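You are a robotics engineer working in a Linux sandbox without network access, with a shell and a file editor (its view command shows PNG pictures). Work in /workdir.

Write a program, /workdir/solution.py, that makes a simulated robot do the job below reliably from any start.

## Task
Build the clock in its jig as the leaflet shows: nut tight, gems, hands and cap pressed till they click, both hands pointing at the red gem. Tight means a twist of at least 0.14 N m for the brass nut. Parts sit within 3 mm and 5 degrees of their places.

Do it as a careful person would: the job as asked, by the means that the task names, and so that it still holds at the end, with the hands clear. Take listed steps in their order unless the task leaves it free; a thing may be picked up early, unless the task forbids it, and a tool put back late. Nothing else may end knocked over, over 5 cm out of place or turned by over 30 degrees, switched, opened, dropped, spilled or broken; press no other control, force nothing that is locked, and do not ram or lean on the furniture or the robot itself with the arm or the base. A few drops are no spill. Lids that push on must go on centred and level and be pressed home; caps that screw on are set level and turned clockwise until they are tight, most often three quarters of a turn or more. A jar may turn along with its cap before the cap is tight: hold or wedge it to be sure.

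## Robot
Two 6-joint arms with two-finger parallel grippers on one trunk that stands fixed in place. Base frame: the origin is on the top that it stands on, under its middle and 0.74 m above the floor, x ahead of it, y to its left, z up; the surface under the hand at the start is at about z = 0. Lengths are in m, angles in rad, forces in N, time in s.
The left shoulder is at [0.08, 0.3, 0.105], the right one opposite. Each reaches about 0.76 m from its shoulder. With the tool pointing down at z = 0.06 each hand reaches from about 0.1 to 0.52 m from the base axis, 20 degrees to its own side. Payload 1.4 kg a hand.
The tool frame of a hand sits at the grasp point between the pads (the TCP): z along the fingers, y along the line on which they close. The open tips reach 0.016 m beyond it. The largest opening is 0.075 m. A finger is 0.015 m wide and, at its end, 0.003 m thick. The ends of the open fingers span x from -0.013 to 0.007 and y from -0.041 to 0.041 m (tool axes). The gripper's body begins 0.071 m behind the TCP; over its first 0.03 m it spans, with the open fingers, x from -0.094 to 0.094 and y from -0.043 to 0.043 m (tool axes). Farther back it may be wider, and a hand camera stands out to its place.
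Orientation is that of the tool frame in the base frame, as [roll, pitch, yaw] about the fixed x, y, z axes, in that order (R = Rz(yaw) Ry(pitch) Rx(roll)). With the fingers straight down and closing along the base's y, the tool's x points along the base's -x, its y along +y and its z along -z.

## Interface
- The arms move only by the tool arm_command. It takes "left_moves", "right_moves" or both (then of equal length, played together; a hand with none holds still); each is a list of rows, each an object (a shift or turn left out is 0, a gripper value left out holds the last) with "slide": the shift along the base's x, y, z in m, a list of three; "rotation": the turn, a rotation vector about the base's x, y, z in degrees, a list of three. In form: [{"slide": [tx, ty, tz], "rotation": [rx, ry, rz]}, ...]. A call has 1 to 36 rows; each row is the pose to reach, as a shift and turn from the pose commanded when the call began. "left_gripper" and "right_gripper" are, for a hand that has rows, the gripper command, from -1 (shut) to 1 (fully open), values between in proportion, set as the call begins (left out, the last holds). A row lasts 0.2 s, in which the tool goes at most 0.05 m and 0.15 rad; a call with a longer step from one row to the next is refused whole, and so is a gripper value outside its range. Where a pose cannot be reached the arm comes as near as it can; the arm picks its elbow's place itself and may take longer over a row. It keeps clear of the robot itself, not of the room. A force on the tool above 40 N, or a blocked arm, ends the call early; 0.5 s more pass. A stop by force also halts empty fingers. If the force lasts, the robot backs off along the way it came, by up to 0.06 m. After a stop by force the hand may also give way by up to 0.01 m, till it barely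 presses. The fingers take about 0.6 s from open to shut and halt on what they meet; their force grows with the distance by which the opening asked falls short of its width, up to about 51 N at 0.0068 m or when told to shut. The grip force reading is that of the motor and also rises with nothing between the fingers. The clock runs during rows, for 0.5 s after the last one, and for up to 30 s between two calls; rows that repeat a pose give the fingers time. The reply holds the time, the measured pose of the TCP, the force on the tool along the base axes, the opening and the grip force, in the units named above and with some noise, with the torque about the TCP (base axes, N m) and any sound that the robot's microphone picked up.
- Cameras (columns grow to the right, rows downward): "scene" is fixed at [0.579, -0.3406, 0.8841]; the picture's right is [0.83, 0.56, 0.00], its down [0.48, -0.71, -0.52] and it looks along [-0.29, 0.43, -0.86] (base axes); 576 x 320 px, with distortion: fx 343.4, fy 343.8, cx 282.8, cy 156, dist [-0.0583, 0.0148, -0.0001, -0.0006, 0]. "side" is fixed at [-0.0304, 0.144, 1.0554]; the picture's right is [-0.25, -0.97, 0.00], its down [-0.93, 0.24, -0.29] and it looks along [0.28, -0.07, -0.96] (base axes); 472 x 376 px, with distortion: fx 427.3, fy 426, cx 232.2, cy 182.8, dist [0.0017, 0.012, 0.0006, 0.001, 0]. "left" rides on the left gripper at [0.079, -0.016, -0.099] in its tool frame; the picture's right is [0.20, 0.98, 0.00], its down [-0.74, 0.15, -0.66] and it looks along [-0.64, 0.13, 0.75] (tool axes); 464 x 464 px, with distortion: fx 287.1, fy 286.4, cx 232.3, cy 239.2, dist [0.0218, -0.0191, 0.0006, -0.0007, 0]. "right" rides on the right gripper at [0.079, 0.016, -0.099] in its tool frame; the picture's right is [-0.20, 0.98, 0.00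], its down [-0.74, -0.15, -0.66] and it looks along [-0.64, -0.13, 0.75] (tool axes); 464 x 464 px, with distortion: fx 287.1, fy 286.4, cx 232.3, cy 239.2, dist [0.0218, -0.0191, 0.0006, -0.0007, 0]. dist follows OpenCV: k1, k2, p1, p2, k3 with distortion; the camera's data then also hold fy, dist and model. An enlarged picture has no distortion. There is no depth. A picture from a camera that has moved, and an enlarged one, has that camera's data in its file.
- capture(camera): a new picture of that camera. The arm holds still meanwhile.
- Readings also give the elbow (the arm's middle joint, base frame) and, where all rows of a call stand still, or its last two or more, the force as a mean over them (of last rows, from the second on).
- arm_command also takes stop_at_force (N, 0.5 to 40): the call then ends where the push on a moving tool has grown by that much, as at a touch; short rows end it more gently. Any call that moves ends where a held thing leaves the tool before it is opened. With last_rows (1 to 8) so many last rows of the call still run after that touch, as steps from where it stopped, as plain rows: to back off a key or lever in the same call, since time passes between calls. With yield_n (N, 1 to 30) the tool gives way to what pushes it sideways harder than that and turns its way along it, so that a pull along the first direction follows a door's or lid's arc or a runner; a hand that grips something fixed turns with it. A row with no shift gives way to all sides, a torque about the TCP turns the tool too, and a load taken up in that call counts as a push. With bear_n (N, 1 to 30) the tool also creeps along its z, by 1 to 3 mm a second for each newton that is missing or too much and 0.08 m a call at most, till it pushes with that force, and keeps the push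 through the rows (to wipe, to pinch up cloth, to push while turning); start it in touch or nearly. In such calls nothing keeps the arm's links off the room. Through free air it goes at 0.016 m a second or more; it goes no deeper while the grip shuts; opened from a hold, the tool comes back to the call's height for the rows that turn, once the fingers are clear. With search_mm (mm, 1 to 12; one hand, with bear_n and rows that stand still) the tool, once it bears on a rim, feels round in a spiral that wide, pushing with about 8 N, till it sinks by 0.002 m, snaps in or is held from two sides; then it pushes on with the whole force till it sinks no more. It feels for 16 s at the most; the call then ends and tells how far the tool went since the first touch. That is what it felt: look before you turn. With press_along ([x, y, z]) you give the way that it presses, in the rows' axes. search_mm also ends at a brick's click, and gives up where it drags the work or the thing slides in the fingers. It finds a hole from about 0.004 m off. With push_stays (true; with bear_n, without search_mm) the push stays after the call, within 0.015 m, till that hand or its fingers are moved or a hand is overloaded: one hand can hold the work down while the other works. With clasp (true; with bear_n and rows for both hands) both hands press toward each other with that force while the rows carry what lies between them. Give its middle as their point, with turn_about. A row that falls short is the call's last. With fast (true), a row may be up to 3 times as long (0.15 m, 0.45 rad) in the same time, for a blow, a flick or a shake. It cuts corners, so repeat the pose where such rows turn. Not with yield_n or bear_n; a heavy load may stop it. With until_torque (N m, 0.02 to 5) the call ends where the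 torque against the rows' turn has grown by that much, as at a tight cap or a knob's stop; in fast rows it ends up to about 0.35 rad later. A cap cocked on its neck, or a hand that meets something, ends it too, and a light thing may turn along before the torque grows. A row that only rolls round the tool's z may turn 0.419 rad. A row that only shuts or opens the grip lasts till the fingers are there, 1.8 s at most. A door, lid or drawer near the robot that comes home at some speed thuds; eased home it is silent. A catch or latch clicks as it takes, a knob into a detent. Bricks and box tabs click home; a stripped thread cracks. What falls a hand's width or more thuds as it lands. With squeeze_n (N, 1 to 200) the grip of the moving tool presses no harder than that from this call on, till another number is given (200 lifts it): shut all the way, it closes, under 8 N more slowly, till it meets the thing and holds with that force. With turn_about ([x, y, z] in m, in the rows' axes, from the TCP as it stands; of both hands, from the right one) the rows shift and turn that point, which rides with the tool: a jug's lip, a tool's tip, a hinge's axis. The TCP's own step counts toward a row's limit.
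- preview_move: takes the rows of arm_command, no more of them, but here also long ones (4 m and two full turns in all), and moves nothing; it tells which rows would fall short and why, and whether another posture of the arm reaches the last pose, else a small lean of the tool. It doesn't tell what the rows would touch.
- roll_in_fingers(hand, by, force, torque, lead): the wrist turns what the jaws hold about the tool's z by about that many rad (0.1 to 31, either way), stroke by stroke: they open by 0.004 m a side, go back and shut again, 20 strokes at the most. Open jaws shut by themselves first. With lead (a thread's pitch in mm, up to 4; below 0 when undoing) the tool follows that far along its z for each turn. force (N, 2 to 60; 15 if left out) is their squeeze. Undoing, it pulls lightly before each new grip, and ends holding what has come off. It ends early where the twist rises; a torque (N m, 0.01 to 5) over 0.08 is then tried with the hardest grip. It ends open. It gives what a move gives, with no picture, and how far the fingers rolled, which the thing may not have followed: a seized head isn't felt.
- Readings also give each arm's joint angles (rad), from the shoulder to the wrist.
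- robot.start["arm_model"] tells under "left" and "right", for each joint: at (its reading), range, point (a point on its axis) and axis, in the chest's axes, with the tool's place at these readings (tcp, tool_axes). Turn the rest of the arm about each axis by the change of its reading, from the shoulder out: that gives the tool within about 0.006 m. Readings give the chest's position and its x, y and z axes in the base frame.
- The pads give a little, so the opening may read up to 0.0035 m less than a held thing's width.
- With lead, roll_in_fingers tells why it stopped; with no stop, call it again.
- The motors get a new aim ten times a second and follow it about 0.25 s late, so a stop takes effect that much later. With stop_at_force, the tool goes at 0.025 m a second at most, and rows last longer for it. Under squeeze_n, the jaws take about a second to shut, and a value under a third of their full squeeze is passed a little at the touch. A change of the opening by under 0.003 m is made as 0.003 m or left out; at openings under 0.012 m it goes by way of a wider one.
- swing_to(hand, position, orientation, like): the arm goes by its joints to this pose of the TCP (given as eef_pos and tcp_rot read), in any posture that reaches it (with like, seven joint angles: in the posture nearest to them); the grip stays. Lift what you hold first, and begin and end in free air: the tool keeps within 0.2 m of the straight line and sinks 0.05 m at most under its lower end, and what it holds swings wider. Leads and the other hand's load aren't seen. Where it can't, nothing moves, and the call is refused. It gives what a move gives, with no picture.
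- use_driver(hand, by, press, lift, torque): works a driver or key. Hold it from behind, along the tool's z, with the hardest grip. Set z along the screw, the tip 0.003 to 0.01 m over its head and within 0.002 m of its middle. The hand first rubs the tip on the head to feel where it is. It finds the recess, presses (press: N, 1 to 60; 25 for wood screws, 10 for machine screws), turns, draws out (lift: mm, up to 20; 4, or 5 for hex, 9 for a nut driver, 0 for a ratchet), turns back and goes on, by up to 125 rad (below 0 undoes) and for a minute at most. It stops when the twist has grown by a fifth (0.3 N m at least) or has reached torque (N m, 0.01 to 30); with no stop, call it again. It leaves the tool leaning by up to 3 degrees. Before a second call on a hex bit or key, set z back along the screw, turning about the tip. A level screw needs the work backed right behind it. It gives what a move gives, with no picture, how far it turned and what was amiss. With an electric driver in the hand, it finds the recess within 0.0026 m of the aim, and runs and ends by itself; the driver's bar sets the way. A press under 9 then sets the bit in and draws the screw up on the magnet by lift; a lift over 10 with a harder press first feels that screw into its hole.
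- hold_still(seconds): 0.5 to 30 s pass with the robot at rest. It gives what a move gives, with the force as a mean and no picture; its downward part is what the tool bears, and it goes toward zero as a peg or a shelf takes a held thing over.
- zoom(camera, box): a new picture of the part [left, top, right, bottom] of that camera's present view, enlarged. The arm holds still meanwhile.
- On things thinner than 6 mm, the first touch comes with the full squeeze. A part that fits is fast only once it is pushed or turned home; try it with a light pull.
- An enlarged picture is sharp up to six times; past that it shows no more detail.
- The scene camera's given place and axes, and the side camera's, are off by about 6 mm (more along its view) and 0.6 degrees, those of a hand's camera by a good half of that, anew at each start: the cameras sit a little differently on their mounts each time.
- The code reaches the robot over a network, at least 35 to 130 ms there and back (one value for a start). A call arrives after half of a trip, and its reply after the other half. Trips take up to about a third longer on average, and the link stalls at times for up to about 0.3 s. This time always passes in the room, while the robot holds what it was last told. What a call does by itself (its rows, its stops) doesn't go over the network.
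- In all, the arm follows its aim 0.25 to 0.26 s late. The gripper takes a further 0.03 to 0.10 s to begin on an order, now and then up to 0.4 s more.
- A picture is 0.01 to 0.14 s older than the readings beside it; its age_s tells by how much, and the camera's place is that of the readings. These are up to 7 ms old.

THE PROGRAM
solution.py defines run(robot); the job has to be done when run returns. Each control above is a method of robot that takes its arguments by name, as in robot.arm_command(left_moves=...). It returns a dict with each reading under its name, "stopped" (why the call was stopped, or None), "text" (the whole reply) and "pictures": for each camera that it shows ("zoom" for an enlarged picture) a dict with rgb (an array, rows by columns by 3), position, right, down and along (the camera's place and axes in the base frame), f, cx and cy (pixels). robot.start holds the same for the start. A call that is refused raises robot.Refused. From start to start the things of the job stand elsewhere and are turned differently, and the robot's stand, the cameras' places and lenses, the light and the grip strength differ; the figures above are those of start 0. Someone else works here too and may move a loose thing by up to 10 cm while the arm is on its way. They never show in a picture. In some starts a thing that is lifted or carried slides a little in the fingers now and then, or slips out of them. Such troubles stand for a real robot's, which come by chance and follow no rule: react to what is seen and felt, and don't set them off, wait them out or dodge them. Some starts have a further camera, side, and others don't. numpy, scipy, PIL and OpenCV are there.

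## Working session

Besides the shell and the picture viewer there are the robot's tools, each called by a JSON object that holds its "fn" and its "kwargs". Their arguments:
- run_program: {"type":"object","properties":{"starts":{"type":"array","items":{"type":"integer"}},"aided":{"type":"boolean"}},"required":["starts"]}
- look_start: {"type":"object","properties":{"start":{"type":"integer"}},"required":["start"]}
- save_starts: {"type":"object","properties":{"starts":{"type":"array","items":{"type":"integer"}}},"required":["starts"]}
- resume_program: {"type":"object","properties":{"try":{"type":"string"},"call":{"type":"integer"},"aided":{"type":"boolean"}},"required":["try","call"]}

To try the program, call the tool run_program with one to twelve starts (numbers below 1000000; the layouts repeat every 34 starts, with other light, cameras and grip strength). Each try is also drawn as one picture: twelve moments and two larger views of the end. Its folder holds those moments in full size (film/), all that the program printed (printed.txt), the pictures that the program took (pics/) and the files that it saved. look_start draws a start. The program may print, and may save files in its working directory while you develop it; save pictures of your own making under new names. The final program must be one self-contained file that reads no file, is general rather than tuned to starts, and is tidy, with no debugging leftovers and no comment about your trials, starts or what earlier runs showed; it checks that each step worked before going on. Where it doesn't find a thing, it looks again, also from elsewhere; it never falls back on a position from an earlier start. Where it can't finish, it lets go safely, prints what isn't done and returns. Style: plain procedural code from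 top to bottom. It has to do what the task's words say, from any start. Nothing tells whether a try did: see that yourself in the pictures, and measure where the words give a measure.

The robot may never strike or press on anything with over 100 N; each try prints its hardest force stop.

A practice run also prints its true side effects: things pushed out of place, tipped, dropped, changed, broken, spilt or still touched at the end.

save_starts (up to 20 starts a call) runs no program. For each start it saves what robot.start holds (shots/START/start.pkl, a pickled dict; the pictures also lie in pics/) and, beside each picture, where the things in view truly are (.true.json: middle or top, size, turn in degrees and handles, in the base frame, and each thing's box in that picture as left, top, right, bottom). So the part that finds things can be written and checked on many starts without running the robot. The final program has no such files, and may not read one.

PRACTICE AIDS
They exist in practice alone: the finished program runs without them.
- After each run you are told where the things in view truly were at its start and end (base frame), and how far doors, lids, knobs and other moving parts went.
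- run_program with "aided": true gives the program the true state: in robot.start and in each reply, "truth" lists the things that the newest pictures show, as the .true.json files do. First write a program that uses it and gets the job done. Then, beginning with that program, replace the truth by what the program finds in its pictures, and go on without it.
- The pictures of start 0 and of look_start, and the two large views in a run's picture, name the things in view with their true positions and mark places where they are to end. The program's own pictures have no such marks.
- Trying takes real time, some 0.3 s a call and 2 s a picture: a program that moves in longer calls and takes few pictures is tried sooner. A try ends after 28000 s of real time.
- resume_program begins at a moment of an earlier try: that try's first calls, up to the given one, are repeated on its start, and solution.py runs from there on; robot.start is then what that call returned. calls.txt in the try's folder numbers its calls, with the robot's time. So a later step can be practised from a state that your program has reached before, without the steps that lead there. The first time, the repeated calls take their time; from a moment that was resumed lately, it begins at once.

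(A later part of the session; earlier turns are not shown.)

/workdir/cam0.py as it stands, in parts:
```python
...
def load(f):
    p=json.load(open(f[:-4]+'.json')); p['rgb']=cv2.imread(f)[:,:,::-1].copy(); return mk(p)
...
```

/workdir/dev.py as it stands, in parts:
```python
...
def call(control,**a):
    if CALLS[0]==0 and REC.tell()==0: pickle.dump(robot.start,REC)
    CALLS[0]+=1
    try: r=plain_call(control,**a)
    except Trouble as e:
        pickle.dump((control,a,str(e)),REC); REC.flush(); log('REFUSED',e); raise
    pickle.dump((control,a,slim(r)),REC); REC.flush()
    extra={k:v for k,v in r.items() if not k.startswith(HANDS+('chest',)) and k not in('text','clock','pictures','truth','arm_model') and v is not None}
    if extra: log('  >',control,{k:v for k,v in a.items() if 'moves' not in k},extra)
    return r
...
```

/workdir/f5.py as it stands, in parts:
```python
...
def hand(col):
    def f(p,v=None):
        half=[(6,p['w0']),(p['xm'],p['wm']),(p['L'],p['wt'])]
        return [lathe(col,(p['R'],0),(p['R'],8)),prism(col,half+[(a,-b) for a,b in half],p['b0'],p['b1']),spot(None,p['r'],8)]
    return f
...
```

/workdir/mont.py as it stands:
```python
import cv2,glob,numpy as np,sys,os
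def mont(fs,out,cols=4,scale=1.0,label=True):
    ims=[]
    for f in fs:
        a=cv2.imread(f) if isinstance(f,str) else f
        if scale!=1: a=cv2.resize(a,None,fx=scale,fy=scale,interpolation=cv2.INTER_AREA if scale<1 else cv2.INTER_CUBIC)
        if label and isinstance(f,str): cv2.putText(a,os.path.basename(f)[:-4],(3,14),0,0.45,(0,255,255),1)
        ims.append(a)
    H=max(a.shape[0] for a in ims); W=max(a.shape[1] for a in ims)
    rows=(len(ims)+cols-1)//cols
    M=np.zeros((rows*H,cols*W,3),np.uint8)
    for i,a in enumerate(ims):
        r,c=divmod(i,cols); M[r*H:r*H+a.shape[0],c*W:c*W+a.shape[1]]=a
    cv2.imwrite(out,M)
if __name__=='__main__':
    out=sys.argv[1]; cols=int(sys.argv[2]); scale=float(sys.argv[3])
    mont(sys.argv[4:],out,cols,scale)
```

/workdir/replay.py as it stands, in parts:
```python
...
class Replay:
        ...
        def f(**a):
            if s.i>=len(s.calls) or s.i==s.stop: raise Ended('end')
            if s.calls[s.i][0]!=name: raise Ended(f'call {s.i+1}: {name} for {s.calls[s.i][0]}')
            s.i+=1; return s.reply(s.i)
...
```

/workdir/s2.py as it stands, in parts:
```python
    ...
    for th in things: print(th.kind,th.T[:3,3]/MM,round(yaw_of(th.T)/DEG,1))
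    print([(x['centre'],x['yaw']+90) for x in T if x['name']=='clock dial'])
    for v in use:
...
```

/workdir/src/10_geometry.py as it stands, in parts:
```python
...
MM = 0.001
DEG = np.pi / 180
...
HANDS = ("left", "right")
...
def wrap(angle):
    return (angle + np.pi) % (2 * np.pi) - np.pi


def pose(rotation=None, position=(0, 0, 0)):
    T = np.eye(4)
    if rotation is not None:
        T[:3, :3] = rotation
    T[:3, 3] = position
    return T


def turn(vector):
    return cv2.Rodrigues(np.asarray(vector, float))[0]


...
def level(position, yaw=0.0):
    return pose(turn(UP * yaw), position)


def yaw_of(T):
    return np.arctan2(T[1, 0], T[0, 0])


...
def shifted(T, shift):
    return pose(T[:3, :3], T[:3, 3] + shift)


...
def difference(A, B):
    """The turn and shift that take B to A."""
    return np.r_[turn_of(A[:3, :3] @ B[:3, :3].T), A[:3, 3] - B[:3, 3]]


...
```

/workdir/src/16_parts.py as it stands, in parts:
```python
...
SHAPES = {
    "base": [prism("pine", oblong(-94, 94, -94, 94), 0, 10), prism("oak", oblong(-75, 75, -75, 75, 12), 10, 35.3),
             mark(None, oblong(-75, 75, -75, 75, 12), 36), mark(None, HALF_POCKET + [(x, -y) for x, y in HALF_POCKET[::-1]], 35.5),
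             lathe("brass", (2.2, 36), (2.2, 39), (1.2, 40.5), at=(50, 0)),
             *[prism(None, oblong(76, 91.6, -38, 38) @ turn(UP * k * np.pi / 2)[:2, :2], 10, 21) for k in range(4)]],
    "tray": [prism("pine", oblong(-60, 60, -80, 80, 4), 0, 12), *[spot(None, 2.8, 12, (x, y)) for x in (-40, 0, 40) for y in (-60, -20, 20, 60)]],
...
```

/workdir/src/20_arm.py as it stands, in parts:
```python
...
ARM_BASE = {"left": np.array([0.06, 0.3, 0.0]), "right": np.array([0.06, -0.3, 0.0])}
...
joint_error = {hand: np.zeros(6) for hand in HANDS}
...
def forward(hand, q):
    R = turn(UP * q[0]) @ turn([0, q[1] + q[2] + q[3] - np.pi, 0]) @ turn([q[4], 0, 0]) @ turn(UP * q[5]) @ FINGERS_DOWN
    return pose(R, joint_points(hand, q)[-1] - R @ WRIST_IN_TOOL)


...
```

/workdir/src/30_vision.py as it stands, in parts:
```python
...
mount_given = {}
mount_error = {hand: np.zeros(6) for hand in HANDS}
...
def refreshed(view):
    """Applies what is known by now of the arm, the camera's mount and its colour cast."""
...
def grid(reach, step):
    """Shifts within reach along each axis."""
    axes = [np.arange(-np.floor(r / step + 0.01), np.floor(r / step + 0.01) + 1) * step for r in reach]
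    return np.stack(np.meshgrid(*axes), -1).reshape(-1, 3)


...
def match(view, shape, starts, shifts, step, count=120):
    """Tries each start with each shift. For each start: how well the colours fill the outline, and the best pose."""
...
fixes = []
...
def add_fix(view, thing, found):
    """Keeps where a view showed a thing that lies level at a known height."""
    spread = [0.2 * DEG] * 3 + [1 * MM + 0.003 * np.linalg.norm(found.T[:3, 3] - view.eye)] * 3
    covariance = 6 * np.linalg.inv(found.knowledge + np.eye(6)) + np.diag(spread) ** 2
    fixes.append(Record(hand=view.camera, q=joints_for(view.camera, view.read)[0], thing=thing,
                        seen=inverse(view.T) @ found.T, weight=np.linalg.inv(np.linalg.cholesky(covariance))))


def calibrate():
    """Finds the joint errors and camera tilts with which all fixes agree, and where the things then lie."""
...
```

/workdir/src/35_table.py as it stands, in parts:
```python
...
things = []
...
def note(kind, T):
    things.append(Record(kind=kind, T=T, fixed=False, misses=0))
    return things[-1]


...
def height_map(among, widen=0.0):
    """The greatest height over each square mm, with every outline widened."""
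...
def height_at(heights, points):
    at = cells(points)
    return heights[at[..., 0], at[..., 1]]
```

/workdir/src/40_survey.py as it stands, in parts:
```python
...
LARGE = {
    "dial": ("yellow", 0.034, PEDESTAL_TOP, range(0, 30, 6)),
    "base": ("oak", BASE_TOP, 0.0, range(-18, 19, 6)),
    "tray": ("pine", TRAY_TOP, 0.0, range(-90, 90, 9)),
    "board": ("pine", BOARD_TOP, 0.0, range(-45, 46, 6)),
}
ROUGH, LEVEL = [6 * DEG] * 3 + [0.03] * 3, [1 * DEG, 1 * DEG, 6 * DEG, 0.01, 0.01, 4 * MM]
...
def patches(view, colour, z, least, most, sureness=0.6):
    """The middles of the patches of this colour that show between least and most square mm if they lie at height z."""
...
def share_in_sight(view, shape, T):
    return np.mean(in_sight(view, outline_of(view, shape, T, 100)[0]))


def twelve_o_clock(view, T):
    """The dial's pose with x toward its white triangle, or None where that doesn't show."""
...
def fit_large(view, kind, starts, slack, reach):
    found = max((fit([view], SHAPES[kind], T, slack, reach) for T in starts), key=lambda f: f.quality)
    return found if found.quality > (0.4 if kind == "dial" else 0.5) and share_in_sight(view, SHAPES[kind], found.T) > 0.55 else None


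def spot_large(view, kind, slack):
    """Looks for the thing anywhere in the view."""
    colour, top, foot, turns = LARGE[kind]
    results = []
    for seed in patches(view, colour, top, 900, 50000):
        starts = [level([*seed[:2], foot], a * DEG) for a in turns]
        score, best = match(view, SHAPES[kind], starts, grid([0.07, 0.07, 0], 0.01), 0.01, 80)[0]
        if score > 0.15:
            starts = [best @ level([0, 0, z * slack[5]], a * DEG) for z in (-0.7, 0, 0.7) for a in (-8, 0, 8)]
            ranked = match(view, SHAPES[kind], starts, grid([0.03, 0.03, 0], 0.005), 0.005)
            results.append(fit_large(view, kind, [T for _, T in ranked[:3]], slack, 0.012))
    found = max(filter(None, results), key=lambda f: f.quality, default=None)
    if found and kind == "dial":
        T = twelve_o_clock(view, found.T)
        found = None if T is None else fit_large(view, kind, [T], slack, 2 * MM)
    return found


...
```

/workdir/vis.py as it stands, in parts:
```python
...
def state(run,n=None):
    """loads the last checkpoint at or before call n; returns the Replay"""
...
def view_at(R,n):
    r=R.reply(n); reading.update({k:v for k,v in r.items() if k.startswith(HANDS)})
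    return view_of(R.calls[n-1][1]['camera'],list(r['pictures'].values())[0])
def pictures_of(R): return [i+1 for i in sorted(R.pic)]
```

View /workdir/v/a.png

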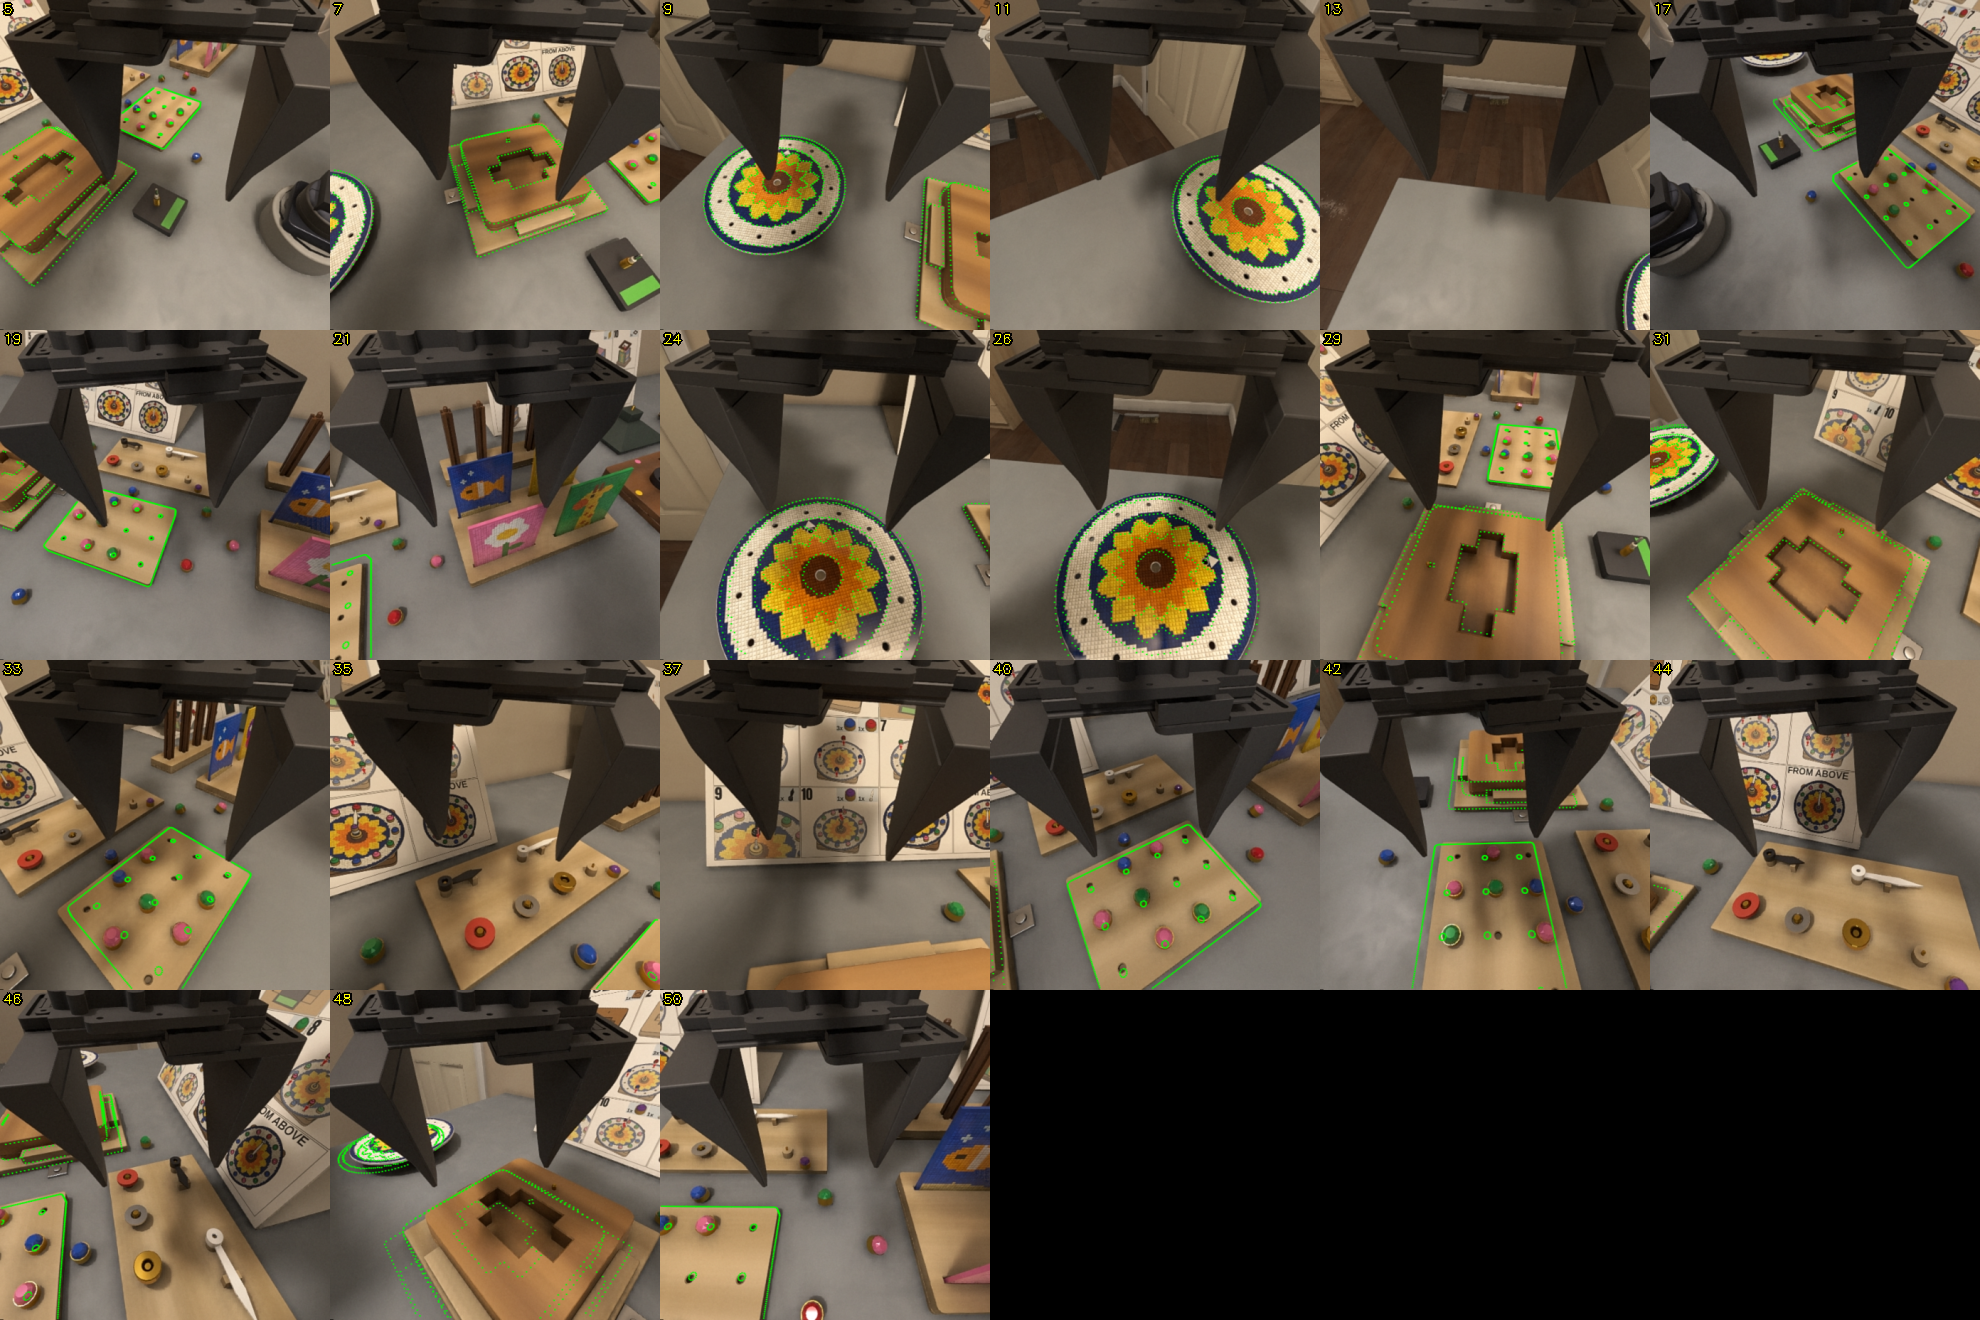

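```bash
cd /workdir && sed -i "s/k not in('text','clock','pictures','truth','arm_model')/k not in('text','clock','pictures','truth','arm_model','taken')/" dev.py && python3 - <<'E'
s=open('/workdir/src/40_survey.py').read()
a=s.index('def spot_large')
s=s[:a]+'''def refind(view, kind, T, slack, reach):
    """Looks for the thing within reach of T."""
    if (T[:3, 3] - view.eye) @ view.T[:3, 2] < 0.05 or share_in_sight(view, SHAPES[kind], T) < 0.45:
        return None
    if reach < 10 * MM:
        return fit_large(view, kind, [T], slack, reach)
    starts = [T @ level([0, 0, z * slack[5]], a * DEG) for z in (-0.7, 0, 0.7) for a in (-7, 0, 7)]
    ranked = match(view, SHAPES[kind], starts, grid([reach, reach, 0], reach / 6), reach / 6)
    return fit_large(view, kind, [T for _, T in ranked[:3]], slack, reach / 2.5)


def spot_large(view, kind, slack, taken):
    """Looks for the thing anywhere in the view where the map of heights is not taken."""
    colour, top, foot, turns = LARGE[kind]
    results = []
    for seed in patches(view, colour, top, 900, 50000):
        if height_at(taken, seed) == 0:
            starts = [level([*seed[:2], foot], a * DEG) for a in turns]
            score, best = match(view, SHAPES[kind], starts, grid([0.07, 0.07, 0], 0.01), 0.01, 80)[0]
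            results.append(score > 0.15 and height_at(taken, best[:3, 3]) == 0 and refind(view, kind, best, slack, 0.03))
    found = max(filter(None, results), key=lambda f: f.quality, default=None)
    if found and kind == "dial":
        T = twelve_o_clock(view, found.T)
        found = None if T is None else fit_large(view, kind, [T], slack, 2 * MM)
    return found


def flat_at(T, z):
    return level([*T[:2, 3], z], yaw_of(T))


def find_large(views, kind, slack):
    """Notes the thing where most of the views show it."""
    taken = height_map(things)
    sightings = [(view, found) for view in views if (found := spot_large(view, kind, slack, taken))]
    groups = [[(view, other) for view, other in sightings if np.linalg.norm((found.T - other.T)[:2, 3]) < 2 * slack[3]
               and abs(wrap(yaw_of(found.T) - yaw_of(other.T))) < 15 * DEG] for _, found in sightings]
    if groups:
        group = max(groups, key=lambda group: sum(found.quality ** 3 for _, found in group))
        thing = note(kind, flat_at(max(group, key=lambda entry: entry[1].quality)[1].T, LARGE[kind][2]))
        for view, found in group:
            add_fix(view, thing, found)
        calibrate()


def take_bearings(views, reaches):
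    """Calibrates the arms on the large things in these views."""
    for reach in reaches:
        fixes.clear()
        for view in map(refreshed, views):
            for thing in things:
                slack = [2 * DEG] * 3 + [0.01] * 3 if reach < 10 * MM else [4 * DEG] * 3 + [0.02] * 3
                found = thing.kind in LARGE and refind(view, thing.kind, thing.T, slack, reach)
                if found:
                    add_fix(view, thing, found)
        calibrate()
    for view in views:
        refreshed(view)
'''
open('/workdir/src/40_survey.py','w').write(s)
E
cat > a2.py <<'E'
from vis import *
def survey_offline(run):
    R=state(run); things.clear(); fixes.clear(); t=time.time()
    for h in HANDS: joint_error[h][:]=0; mount_error[h][:3]=0
    vs=[view_at(R,n) for n in pictures_of(R)]; ring=vs[:8]
    for k in ('base','tray'): find_large([refreshed(v) for v in ring],k,ROUGH)
    find_large([refreshed(v) for v in vs[:10]],'dial',ROUGH); t1=time.time()-t
    take_bearings(vs,(0.03,6*MM)); t2=time.time()-t
    find_large(vs[8:],'board',LEVEL); t3=time.time()-t
    take_bearings(vs,(3*MM,)); r=calibrate()
    print(run,np.round([t1,t2,t3,time.time()-t]),' '.join(f'{f.hand[0]}{f.thing.kind[:2]}{np.linalg.norm(e):.1f}' for f,e in zip(fixes,r)))
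    for h in HANDS: print('  ',joint_error[h]/DEG,mount_error[h][:3]/DEG,mount_error[h][3:]/MM)
    print('  ',[(th.kind,(th.T[:2,3]/MM).round(1).tolist(),round(yaw_of(th.T)/DEG,1)) for th in things])
    pickle.dump({k:globals()[k] for k in ('things','fixes','joint_error','mount_error','mount_given','table_colour','opening')},open(R.dir+'/state_99.pkl','wb'))
for s in sys.argv[1:]: survey_offline('009_start'+s)
E
(python3 a2.py 0 6 19 > /tmp/o1 2>&1 &) ; python3 a2.py 27 14 25; sleep 5; cat /tmp/o1
```

```text
009_start27 [ 5. 10. 11. 14.] lba1.8 ltr1.7 lba2.1 ldi2.1 ldi3.0 rtr1.5 rtr1.5 rbo0.5 ldi2.5 ldi2.2 lba1.8 ltr1.2 lba1.8 ltr2.2 lbo5.4 lbo4.9 rtr0.9 rbo3.8 rtr1.2 rbo0.5 rbo1.4 rba2.1 rbo1.5
   [-0.03  0.42  0.04  1.37  1.88 -1.27] [-0.23 -0.23  0.03] [-0.72  0.12  2.85]
   [ 0.36  1.02 -1.3   1.48  0.17  1.11] [-0.27 -0.07 -0.09] [ 1.44 -0.86  0.32]
   [('base', [331.6, 135.2], np.float64(0.5)), ('tray', [288.8, -100.7], np.float64(0.6)), ('dial', [343.5, 421.6], np.float64(-0.9)), ('board', [481.5, -144.9], np.float64(24.4))]
009_start14 [ 6. 11. 13. 15.] lba2.4 ltr1.2 lba2.3 ldi2.1 ldi2.4 rtr2.2 rtr2.2 rbo1.0 ldi2.5 ldi2.2 lba1.7 ltr1.8 lba1.7 ltr2.1 lbo2.4 lbo5.4 rtr1.6 rbo1.6 rtr1.3 rbo7.4 rbo1.7 rba2.7
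   [-0.12  0.37  0.47  3.    0.67 -0.87] [-0.09 -0.17  0.03] [1.74 0.49 3.54]
   [ 0.74  1.36 -0.7   3.48 -1.99  1.86] [-0.2   0.04 -0.11] [-2.54 -1.9   2.28]
   [('base', [323.2, 132.9], np.float64(-0.0)), ('tray', [279.9, -104.3], np.float64(0.2)), ('dial', [368.3, 402.4], np.float64(-30.7)), ('board', [433.4, -132.5], np.float64(2.3))]
009_start25 [ 4.  9. 11. 13.] ltr1.7 lba1.2 ltr1.6 lba2.6 ldi1.8 ldi2.7 rtr1.4 rtr6.2 rbo0.8 ldi1.8 ldi2.6 lba1.6 ltr1.5 lbo1.4 lba1.8 ltr2.5 lbo2.6 lbo6.0 rtr1.5 rbo1.7 rtr1.4 rbo6.5 rbo1.5
   [-0.98 -0.15  0.36  0.54 -0.8   1.54] [-0.12  0.04  0.02] [7.27 4.4  2.37]
   [-2.24  0.08  0.52  3.62  0.83 -1.2 ] [-0.37 -0.11 -0.04] [ 3.78 -0.04  1.48]
   [('base', [330.8, 222.4], np.float64(-1.3)), ('tray', [282.5, -10.7], np.float64(-1.2)), ('dial', [385.1, 474.3], np.float64(4.0)), ('board', [437.1, -38.8], np.float64(1.7))]
009_start0 [ 5. 11. 13. 15.] lba3.0 ltr2.3 lba2.1 ldi2.4 ldi3.6 rtr1.6 rbo1.4 ldi2.5 ldi3.4 lba1.7 ltr1.6 lba2.0 ltr3.5 lbo1.9 rtr2.1 rbo2.2 rtr1.3 rbo7.5 rbo1.1 rba3.0 rbo1.2
   [ 1.69  0.41  0.44  2.92 -0.93 -0.68] [-0.31 -0.04 -0.02] [-2.25  2.22  3.64]
   [ 0.7   1.78 -1.73  2.35 -0.15  0.68] [-0.24  0.12 -0.03] [ 4.99 -1.18 -1.93]
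   [('base', [327.2, 136.5], np.float64(1.1)), ('tray', [288.1, -99.7], np.float64(1.3)), ('dial', [305.7, 435.8], np.float64(14.7)), ('board', [449.6, -111.3], np.float64(1.4))]
009_start6 [ 5. 10. 11. 13.] ltr1.9 lba2.3 ltr2.9 lbo5.3 lba1.7 ldi1.8 ldi1.5 rtr1.9 ldi2.1 ldi1.5 lba1.1 lba2.2 ltr1.9 lbo11.4 lbo1.1 rtr1.2 rba2.5 rtr1.4 rbo1.2 rbo2.5
   [-0.64 -0.2   0.73  0.74 -0.44 -1.55] [-0.01 -0.27 -0.01] [ 1.79 -1.1  -5.24]
   [ 0.32  1.05 -0.68  4.54 -3.47 -2.65] [-0.19  0.02  0.01] [ 1.14  1.57 -2.62]
   [('base', [330.2, 326.6], np.float64(-0.9)), ('tray', [286.6, 97.9], np.float64(-3.9)), ('dial', [363.1, 628.5], np.float64(-10.6)), ('board', [445.2, 79.7], np.float64(-1.0))]
009_start19 [ 6.  9. 11. 12.] lba2.3 ltr1.9 rba3.5 rtr1.6 rbo0.9 rtr2.6 lba1.2 ltr2.7 lbo2.4 lba1.4 ltr2.8 lbo3.5 rtr1.6 rbo6.1 rtr1.8 rbo1.2 rbo2.2 rba3.7
   [ 0.92 -0.07  1.89  1.89 -1.49  2.94] [-0.18  0.02 -0.02] [0.38 1.58 3.92]
   [ 0.36  0.6   0.01  1.72 -1.    1.55] [ 0.26 -0.1  -0.  ] [-5.59  2.59  4.66]
   [('base', [327.1, 29.0], np.float64(-0.2)), ('tray', [284.0, -207.3], np.float64(0.0)), ('board', [445.2, -215.4], np.float64(-0.0))]
```

```bash
cd /workdir && cat > a3.py <<'E'
from vis import *
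for s in sys.argv[1:]:
    R=state('009_start'+s); F=[f for f in fixes if f.thing.kind!='board']; ths=[t for t in things if t.kind!='board']
    tr={t['name']:t for t in R.start['truth']}
    for name,sb,sm,sz in (('plain',1e-6,1e-6,1e-6),('base',0.015,1e-6,1e-6),('basexy',[.015,.015,1e-6],1e-6,1e-6),('mount',1e-6,0.015,1e-6),('z',1e-6,1e-6,0.003),('base+z',0.015,1e-6,0.003)):
        sig=np.r_[[2.5*DEG]*6,[.3*DEG]*3,np.ones(3)*sb,np.ones(3)*sm]; N=15
        def pl(x,t): i=2*N+4*[id(u) for u in ths].index(id(t)); return level([x[i],x[i+1],t.T[2,3]+x[i+3]*sz],x[i+2])
        def raw(x):
            out=[]
            for f in F:
                e=x[N*HANDS.index(f.hand):][:N]*sig
                T=shifted(forward(f.hand,f.q+e[:6]),e[9:12])@pose(turn(e[6:9]),mount_error[f.hand][3:]+e[12:15])@mount_given[f.hand]@f.seen
                out.append(difference(T,pl(x,f.thing)))
            return np.array(out)
        def res(x): return np.r_[x[:2*N],x[2*N+3::4],np.concatenate([f.weight@d for f,d in zip(F,raw(x))])]
        x=np.r_[np.zeros(2*N),np.concatenate([[*t.T[:2,3],yaw_of(t.T),0] for t in ths])]
        x=least_squares(res,x,loss='soft_l1',f_scale=2,max_nfev=20,x_scale='jac').x; d=raw(x); L=np.array([f.hand=='left' for f in F])
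        dial=[t for t in ths if t.kind=='dial']; dd=''
        if dial:
            p=pl(x,dial[0])[:3,3]-ARM_BASE['left']-x[9:12]*sig[9:12]; q=np.array(tr['clock dial']['centre'])-ARM_BASE['left']; dd=round((np.hypot(*p[:2])-np.hypot(*q[:2]))/MM,1)
        print(s,f'{name:7}',round(float((res(x)**2).sum())),'rms',np.sqrt((d[L]**2).mean(0))/np.r_[[DEG]*3,[MM]*3],'q',x[:6]*2.5,'sh',(x[9:15]*sig[9:15]/MM).round(1),(x[24:30]*sig[9:15]/MM).round(1),(x[2*N+3::4]*sz/MM).round(1),dd)
E
python3 a3.py 0 14 25
```

```text
Traceback (most recent call last):
  File "/workdir/a3.py", line 4, in <module>
    tr={t['name']:t for t in R.start['truth']}
                             ~~~~~~~^^^^^^^^^
KeyError: 'truth'
```

```bash
cd /workdir && sed -i "s|tr={t\['name'\]:t for t in R.start\['truth'\]}|tr=truth(s)|" a3.py && cat >> vis.py <<'E'
import json
def truth_list(s): return list({(t['name'],tuple(t['centre'])):t for f in glob.glob(f'/workdir/shots/{int(s)%34}/pics/*.true.json') for t in json.load(open(f))['things']}.values())
def truth(s): return {t['name']:t for t in truth_list(s)}
E
python3 a3.py 0 14 25
```

```text
0 plain   96 rms [0.64 0.67 0.27 1.29 1.33 2.38] q [ 1.87  0.13  0.73  2.67 -0.97 -0.47] sh [ 0.  0. -0.  0.  0.  0.] [-0. -0.  0.  0.  0. -0.] [ 0. -0. -0.] -13.8
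0 base    86 rms [0.66 0.65 0.28 1.1  1.05 2.36] q [ 1.01  0.38  0.13  2.94 -1.03 -0.29] sh [ 4.8  4.3 -1.4 -0.   0.  -0. ] [-4.8 -4.3  7.2  0.   0.  -0. ] [ 0. -0. -0.] -12.4
0 basexy  88 rms [0.65 0.66 0.28 1.06 1.1  2.36] q [ 0.94  0.35  0.46  2.64 -1.04 -0.3 ] sh [ 4.4  3.7 -0.   0.   0.  -0. ] [-4.4 -3.7  0.   0.   0.  -0. ] [ 0. -0. -0.] -12.5
0 mount   91 rms [0.66 0.67 0.27 1.2  1.36 2.35] q [ 1.92  0.22  0.54  2.77 -0.96 -0.35] sh [ 0.   0.  -0.   0.5  0.8  0.4] [ -0.   -0.   -0.    1.4   0.3 -10.8] [ 0.  0. -0.] -13.9
0 z       81 rms [0.67 0.63 0.27 1.21 1.28 0.93] q [ 1.7   0.01  0.81  2.66 -0.94 -0.43] sh [ 0.  0. -0.  0.  0.  0.] [-0. -0.  0.  0.  0. -0.] [ 2.7  0.4 -2.1] -14.0
0 base+z  73 rms [0.69 0.61 0.28 1.04 1.02 0.93] q [ 0.95  0.19  0.35  2.85 -1.   -0.27] sh [ 4.4  3.9 -1.6 -0.   0.  -0. ] [-4.4 -3.9  6.8  0.   0.  -0. ] [ 2.   0.2 -2.5] -12.9
14 plain   67 rms [0.53 0.32 0.23 0.73 1.46 3.1 ] q [-0.19 -0.06  0.86  2.83  0.59 -0.86] sh [ 0.  0. -0.  0.  0. -0.] [-0. -0.  0.  0.  0. -0.] [ 0. -0. -0.] -14.2
14 base    66 rms [0.54 0.31 0.23 0.73 1.39 3.09] q [-0.4  -0.03  0.73  2.9   0.58 -0.84] sh [ 1.1  0.8 -0.4  0.   0.  -0. ] [-1.1 -0.8  1.6  0.   0.  -0. ] [ 0. -0. -0.] -14.0
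14 basexy  67 rms [0.53 0.31 0.23 0.72 1.41 3.09] q [-0.4  -0.03  0.82  2.82  0.58 -0.84] sh [ 1.1  0.6 -0.   0.   0.  -0. ] [-1.1 -0.6  0.   0.   0.  -0. ] [ 0. -0. -0.] -14.0
14 mount   63 rms [0.54 0.32 0.23 0.75 1.54 3.09] q [-0.21 -0.01  1.14  2.51  0.58 -0.85] sh [ 0.   0.  -0.   0.4  0.1 -1.5] [-0.  -0.   0.   1.8  1.3 -4.4] [ 0. -0. -0.] -14.2
14 z       44 rms [0.52 0.34 0.23 0.77 1.4  1.66] q [-0.34  0.1   0.64  2.91  0.63 -0.83] sh [ 0.  0. -0.  0.  0. -0.] [-0. -0.  0.  0.  0. -0.] [ 3.1 -0.4 -2.8] -13.6
14 base+z  44 rms [0.52 0.33 0.23 0.77 1.36 1.67] q [-0.48  0.11  0.6   2.93  0.62 -0.82] sh [ 0.7  0.4 -0.1  0.   0.  -0. ] [-0.7 -0.4  1.3  0.   0.  -0. ] [ 3.1 -0.3 -2.8] -13.6
25 plain   82 rms [0.5  0.37 0.14 0.87 0.84 2.19] q [-0.48 -0.49  0.66  0.43 -0.86  1.47] sh [-0.  0. -0.  0.  0. -0.] [ 0. -0.  0.  0.  0. -0.] [ 0.  0. -0.] -4.8
25 base    73 rms [0.5  0.37 0.16 0.65 0.53 2.12] q [ 0.08 -0.22  0.3   0.5  -0.89  1.67] sh [-4.5  4.4 -0.2  0.  -0.  -0. ] [ 4.5 -4.4  3.7  0.   0.  -0. ] [ 0.  0. -0.] -3.5
25 basexy  73 rms [0.5  0.37 0.16 0.65 0.53 2.12] q [ 0.07 -0.22  0.35  0.45 -0.89  1.67] sh [-4.6  4.3 -0.   0.  -0.  -0. ] [ 4.6 -4.3  0.   0.   0.  -0. ] [ 0. -0. -0.] -3.5
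25 mount   80 rms [0.51 0.37 0.14 0.78 0.86 2.15] q [-0.45 -0.39  1.26 -0.23 -0.85  1.46] sh [-0.   0.  -0.   0.9  0.  -3.1] [ 0.  -0.   0.   0.8  0.2 -3.1] [ 0.  0. -0.] -5.0
25 z       74 rms [0.47 0.41 0.14 0.84 0.82 1.1 ] q [-0.51 -0.19  0.29  0.58 -0.87  1.45] sh [-0.  0. -0.  0. -0. -0.] [ 0. -0.  0.  0.  0. -0.] [ 1.9  0.1 -1.8] -3.9
25 base+z  64 rms [0.47 0.41 0.16 0.65 0.57 0.89] q [ 0.07  0.11 -0.23  0.78 -0.9   1.66] sh [-4.7  4.7 -0.9  0.  -0.  -0. ] [ 4.7 -4.7  3.6  0.   0.  -0. ] [ 1.9 -0.1 -2. ] -2.6
```

```bash
cd /workdir && cat > a3.py <<'E'
from vis import *
for s in sys.argv[1:]:
    R=state('009_start'+s); F=[f for f in fixes if f.thing.kind!='board']; ths=[t for t in things if t.kind!='board']
    tr=truth(s)
    for name,sb,sm,sz in (('base+z',0.015,1e-6,0.003),('tilt',0.015,0.02,0.003)):
        sig=np.r_[[2.5*DEG]*6,[.3*DEG]*3,np.ones(3)*sb,np.ones(2)*sm,1e-6]; N=15
        def pl(x,t): i=2*N+4*[id(u) for u in ths].index(id(t)); return level([x[i],x[i+1],t.T[2,3]+x[i+3]*sz],x[i+2])
        def raw(x):
            out=[]
            for f in F:
                e=x[N*HANDS.index(f.hand):][:N]*sig
                T=pose(turn(e[12:15]),ARM_BASE[f.hand]+e[9:12])@shifted(forward(f.hand,f.q+e[:6]),-ARM_BASE[f.hand])@pose(turn(e[6:9]),mount_error[f.hand][3:])@mount_given[f.hand]@f.seen
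                out.append(difference(T,pl(x,f.thing)))
            return np.array(out)
        def res(x): return np.r_[x[:2*N],x[2*N+3::4],np.concatenate([f.weight@d for f,d in zip(F,raw(x))])]
        x=np.r_[np.zeros(2*N),np.concatenate([[*t.T[:2,3],yaw_of(t.T),0] for t in ths])]
        x=least_squares(res,x,loss='soft_l1',f_scale=2,max_nfev=20,x_scale='jac').x; d=raw(x)
        print(s,name,round(float((res(x)**2).sum())),x[12:14]*sm/DEG,x[27:29]*sm/DEG)
        if name=='base+z':
            for f,e in zip(F,d): print('   ',f.hand[0],f.thing.kind,e/np.r_[[DEG]*3,[MM]*3],round(np.linalg.norm(f.seen[:3,3])/MM))
E
python3 a3.py 0 25
```

```text
0 base+z 73 [ 0. -0.] [-0. -0.]
    l base [-0.32  1.    0.48 -3.1  -0.19  2.81] 359
    l tray [-1.04  0.46 -0.26  1.01 -1.29 -0.48] 442
    l base [ 0.35  0.56  0.03 -0.71  0.86  0.2 ] 329
    l dial [ 0.49  0.59  0.18 -0.03 -1.35  0.59] 299
    l dial [ 0.88  0.93 -0.03  0.11 -0.51 -0.48] 294
    r tray [-0.03 -0.4  -0.03  0.74 -0.85 -0.66] 333
    l dial [ 0.55  0.52  0.01 -0.28  0.36 -0.14] 220
    l dial [ 0.91  0.59  0.33  0.01  0.78 -0.35] 221
    l base [-0.06  0.39 -0.12  0.31  0.46 -0.22] 251
    l tray [-0.11  0.27 -0.49 -0.35  2.   -0.35] 390
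    l base [-0.25  0.45  0.16  0.12 -0.94 -0.6 ] 251
    l tray [-1.32  0.5  -0.36  0.7  -1.09  0.46] 231
    r tray [-0.28  0.25  0.04 -0.25 -0.01 -1.41] 230
    r tray [ 0.34  0.61  0.21 -0.55  0.47  0.63] 221
    r base [ 0.11  0.2  -0.26  0.44  0.15  1.06] 241
0 tilt 27 [-0.04 -1.33] [-0.11 -1.02]
25 base+z 64 [ 0. -0.] [ 0. -0.]
    l tray [-0.74  0.39 -0.31 -0.04 -0.28 -0.5 ] 390
    l base [-0.27  0.36 -0.04 -0.2  -0.03  0.23] 323
    l tray [-0.55 -0.05  0.    1.25 -0.44 -2.21] 385
    l base [ 0.19  1.01  0.08 -0.63  0.6   0.74] 316
    l dial [ 0.36 -0.12  0.09  0.75 -0.55 -1.41] 363
    l dial [ 0.45  0.46  0.09 -0.6   0.22 -0.65] 351
    r tray [ 0.3  -0.02  0.19 -0.56  1.28  0.84] 385
    r tray [-2.16 -0.56 -0.75  0.77  0.33  1.62] 382
    l dial [ 0.34  0.04 -0.1   0.91 -0.78  0.2 ] 222
    l dial [ 0.52  0.23  0.26 -0.83  1.26  0.21] 223
    l base [ 0.17  0.31 -0.14  0.17 -0.12  0.65] 249
    l tray [-0.13  0.22 -0.26 -0.56  0.35 -0.47] 384
    l base [-0.28  0.52  0.07 -0.46 -0.25  0.34] 252
    l tray [-0.9   0.15 -0.15  0.3  -0.68  0.66] 232
    r tray [ 0.41  0.49  0.06 -0.69 -1.91  0.09] 229
    r tray [ 0.26  0.35  0.16  0.04 -0.48  0.55] 227
25 tilt 42 [ 0.04 -0.85] [ 0.66 -0.88]
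```

```bash
cd /workdir && cat > a3.py <<'E'
from vis import *
for s in sys.argv[1:]:
    R=state('009_start'+s); F=[f for f in fixes if f.thing.kind!='board']; ths=[t for t in things if t.kind!='board']
    tr=truth(s)
    for name,sb,sm,sz,share in (('tilt+sh+z',0.015,0.02,0.003,0),('tilt+sh',0.015,0.02,1e-6,0),('tilt',1e-6,0.02,1e-6,0),('shared',1e-6,0.02,1e-6,1),('shared+sh',0.015,0.02,1e-6,1)):
        sig=np.r_[[2.5*DEG]*6,[.3*DEG]*3,np.ones(3)*sb,np.ones(2)*sm,1e-6]; N=15
        def pl(x,t): i=2*N+4*[id(u) for u in ths].index(id(t)); return level([x[i],x[i+1],t.T[2,3]+x[i+3]*sz],x[i+2])
        def raw(x):
            out=[]
            for f in F:
                e=x[N*HANDS.index(f.hand):][:N]*sig; c=ARM_BASE[f.hand]*(1-share); tl=(x[:N]*sig if share else e)[12:15]
                T=pose(turn(tl),c+e[9:12])@shifted(forward(f.hand,f.q+e[:6]),-c)@pose(turn(e[6:9]),mount_error[f.hand][3:])@mount_given[f.hand]@f.seen
                out.append(difference(T,pl(x,f.thing)))
            return np.array(out)
        def res(x): return np.r_[x[:2*N],x[2*N+3::4],np.concatenate([f.weight@d for f,d in zip(F,raw(x))])]
        x=np.r_[np.zeros(2*N),np.concatenate([[*t.T[:2,3],yaw_of(t.T),0] for t in ths])]
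        x=least_squares(res,x,loss='soft_l1',f_scale=2,max_nfev=20,x_scale='jac').x; d=raw(x)
        dial=[t for t in ths if t.kind=='dial']; dd=''
        if dial:
            p=pl(x,dial[0])[:3,3]-ARM_BASE['left']-x[9:12]*sig[9:12]; q=np.array(tr['clock dial']['centre'])-ARM_BASE['left']; dd=round((np.hypot(*p[:2])-np.hypot(*q[:2]))/MM,1)
        print(s,f'{name:9}',round(float((res(x)**2).sum())),x[12:14]*sm/DEG,x[27:29]*sm/DEG,'q',(x[:6]*2.5).round(1),(x[9:12]*sb/MM).round(1),(x[24:27]*sb/MM).round(1),(x[2*N+3::4]*sz/MM).round(1),dd)
E
(python3 a3.py 0 25 6 >/tmp/o1 &); python3 a3.py 14 27 19; sleep 3; cat /tmp/o1
```

```text
14 tilt+sh+z 29 [ 0.22 -0.39] [ 0.17 -1.42] q [-0.6  0.2  1.   2.6  0.4 -0.9] [-0.2  0.9  1. ] [ 0.2 -0.9  1.2] [ 2.7 -1.3 -1.3] -14.3
14 tilt+sh   40 [ 0.39 -0.29] [ 0.14 -1.57] q [-0.4 -0.3  1.5  2.4  0.2 -0.9] [0.2 1.6 1. ] [-0.2 -1.6  2.3] [ 0. -0. -0.] -15.1
14 tilt      41 [ 0.38 -0.3 ] [ 0.27 -1.56] q [-0.3 -0.3  1.3  2.7  0.2 -1. ] [ 0.  0. -0.] [-0. -0.  0.] [ 0. -0. -0.] -15.6
14 shared    48 [ 0.28 -0.62] [-0.  0.] q [-0.1 -0.   1.8  2.2  0.2 -1. ] [ 0.  0. -0.] [-0. -0.  0.] [ 0. -0. -0.] -15.9
14 shared+sh 47 [ 0.27 -0.62] [ 0. -0.] q [-0.3 -0.   1.8  2.2  0.2 -0.9] [ 1.2  0.9 -0.1] [-1.2 -0.9  2. ] [ 0. -0. -0.] -15.6
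27 tilt+sh+z 21 [ 0.27 -0.63] [ 0.23 -0.63] q [-0.2  0.5  0.   1.4  1.6 -1.3] [ 0.4  1.5 -1. ] [-0.4 -1.5  0.4] [ 2.5 -1.7 -0.7] -6.5
27 tilt+sh   31 [ 0.38 -0.49] [ 0.18 -0.78] q [-0.1  0.1  0.4  1.3  1.4 -1.3] [ 0.7  2.  -1.4] [-0.7 -2.   1.8] [ 0. -0. -0.] -7.2
27 tilt      33 [ 0.38 -0.52] [ 0.35 -0.76] q [ 0.2 -0.   0.8  1.   1.5 -1.4] [ 0.  0. -0.] [-0. -0. -0.] [ 0. -0. -0.] -7.7
27 shared    34 [ 0.35 -0.59] [ 0. -0.] q [ 0.2  0.1  1.4  0.5  1.5 -1.4] [ 0.  0. -0.] [-0. -0. -0.] [ 0. -0. -0.] -7.6
27 shared+sh 32 [ 0.34 -0.59] [0. 0.] q [-0.1  0.1  0.5  1.2  1.4 -1.3] [ 1.   1.7 -3.3] [-1.  -1.7  2.5] [ 0. -0. -0.] -7.3
19 tilt+sh+z 35 [ 0.54 -0.96] [ 0.17 -1.3 ] q [ 0.7  0.9  1.3  1.5 -2.4  3.2] [1.4 3.3 3.4] [-1.4 -3.3 -1. ] [ 2.1 -2.2] 
19 tilt+sh   44 [ 0.21 -0.74] [-0.15 -1.48] q [ 0.8  0.6  1.8  1.4 -2.2  3.2] [1.2 2.8 2. ] [-1.2 -2.8 -0.2] [ 0. -0.] 
19 tilt      46 [-0.15 -0.77] [-0.1  -1.47] q [ 1.2  0.3  2.3  1.6 -1.9  3. ] [0. 0. 0.] [-0. -0. -0.] [ 0. -0.] 
19 shared    47 [-0.25 -1.2 ] [-0.  0.] q [ 1.3  0.6  2.3  1.6 -2.2  3. ] [ 0.  0. -0.] [-0. -0. -0.] [ 0. -0.] 
19 shared+sh 44 [-0.22 -1.3 ] [-0.  0.] q [ 0.8  1.3  1.7  1.4 -2.3  3.2] [1.4 2.7 1.6] [-1.4 -2.7 -2.6] [ 0. -0.] 
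0 tilt+sh+z 27 [-0.04 -1.33] [-0.11 -1.02] q [ 0.7  1.1  1.   2.3 -1.3 -0.3] [3.1 3.7 0.7] [-3.1 -3.7  2.3] [ 2.7 -1.3 -1.4] -15.0
0 tilt+sh   39 [ 0.13 -1.2 ] [-0.31 -1.09] q [ 0.9  0.8  1.2  2.3 -1.4 -0.4] [3.6 4.5 0.8] [-3.6 -4.5  4.2] [ 0. -0. -0.] -15.5
0 tilt      48 [ 0.13 -1.23] [ 0.26 -1.19] q [ 1.7  0.6  1.4  2.5 -1.4 -0.6] [ 0.  0. -0.] [-0. -0. -0.] [ 0. -0. -0.] -17.0
0 shared    47 [ 0.13 -1.24] [0. 0.] q [ 1.7  0.6  1.8  2.  -1.4 -0.6] [ 0.  0. -0.] [-0. -0. -0.] [ 0. -0. -0.] -17.0
0 shared+sh 38 [ 0.1  -1.25] [ 0. -0.] q [ 0.9  0.8  1.3  2.2 -1.4 -0.4] [ 3.7  4.3 -0.6] [-3.7 -4.3  3.6] [ 0. -0. -0.] -15.5
25 tilt+sh+z 42 [ 0.04 -0.85] [ 0.66 -0.88] q [ 0.1  0.9 -0.1  0.6 -1.   1.6] [-5.   3.7 -0.2] [ 5.  -3.7  2.3] [ 2.7 -1.2 -1.4] -3.6
25 tilt+sh   53 [ 0.11 -0.71] [ 0.66 -0.88] q [ 0.1  0.4  0.4  0.4 -1.   1.6] [-4.9  3.5  0.2] [ 4.9 -3.5  3.2] [ 0. -0. -0.] -4.4
25 tilt      57 [ 0.08 -0.75] [ 1.13 -1.04] q [-0.6  0.3  0.5  0.4 -1.   1.5] [-0.  0. -0.] [ 0. -0.  0.] [ 0. -0. -0.] -5.3
25 shared    61 [ 0.11 -0.76] [0. 0.] q [-0.5  0.2  0.9  0.1 -1.   1.4] [-0.  0. -0.] [ 0. -0.  0.] [ 0. -0. -0.] -5.5
25 shared+sh 53 [ 0.13 -0.73] [ 0. -0.] q [ 0.2  0.4  0.4  0.4 -1.   1.6] [-4.9  4.  -1. ] [ 4.9 -4.   3.2] [ 0. -0. -0.] -4.4
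6 tilt+sh+z 32 [-0.27 -0.58] [-0.61 -0.17] q [-0.2  0.3  0.1  1.2 -0.2 -1.5] [ 0.   2.2 -1.7] [-0.  -2.2 10.4] [ 2.4 -0.9 -1.7] -3.0
6 tilt+sh   43 [-0.25 -0.45] [-0.65 -0.18] q [-0.2 -0.2  0.6  1.  -0.3 -1.5] [ 0.3  2.3 -1.4] [-0.3 -2.3 11.7] [ 0. -0. -0.] -4.0
6 tilt      45 [-0.25 -0.45] [-0.41 -0.09] q [-0.2 -0.2  0.9  0.7 -0.3 -1.5] [ 0.  0. -0.] [-0. -0.  0.] [ 0. -0. -0.] -3.8
6 shared    44 [-0.28 -0.45] [0. 0.] q [-0.3 -0.2  0.8  0.9 -0.2 -1.5] [ 0.  0. -0.] [ 0. -0.  0.] [ 0. -0. -0.] -4.1
6 shared+sh 43 [-0.27 -0.45] [ 0. -0.] q [-0.3 -0.2  0.6  1.  -0.2 -1.5] [ 0.2  2.  -0.5] [-0.2 -2.   9.9] [ 0. -0. -0.] -4.0
```

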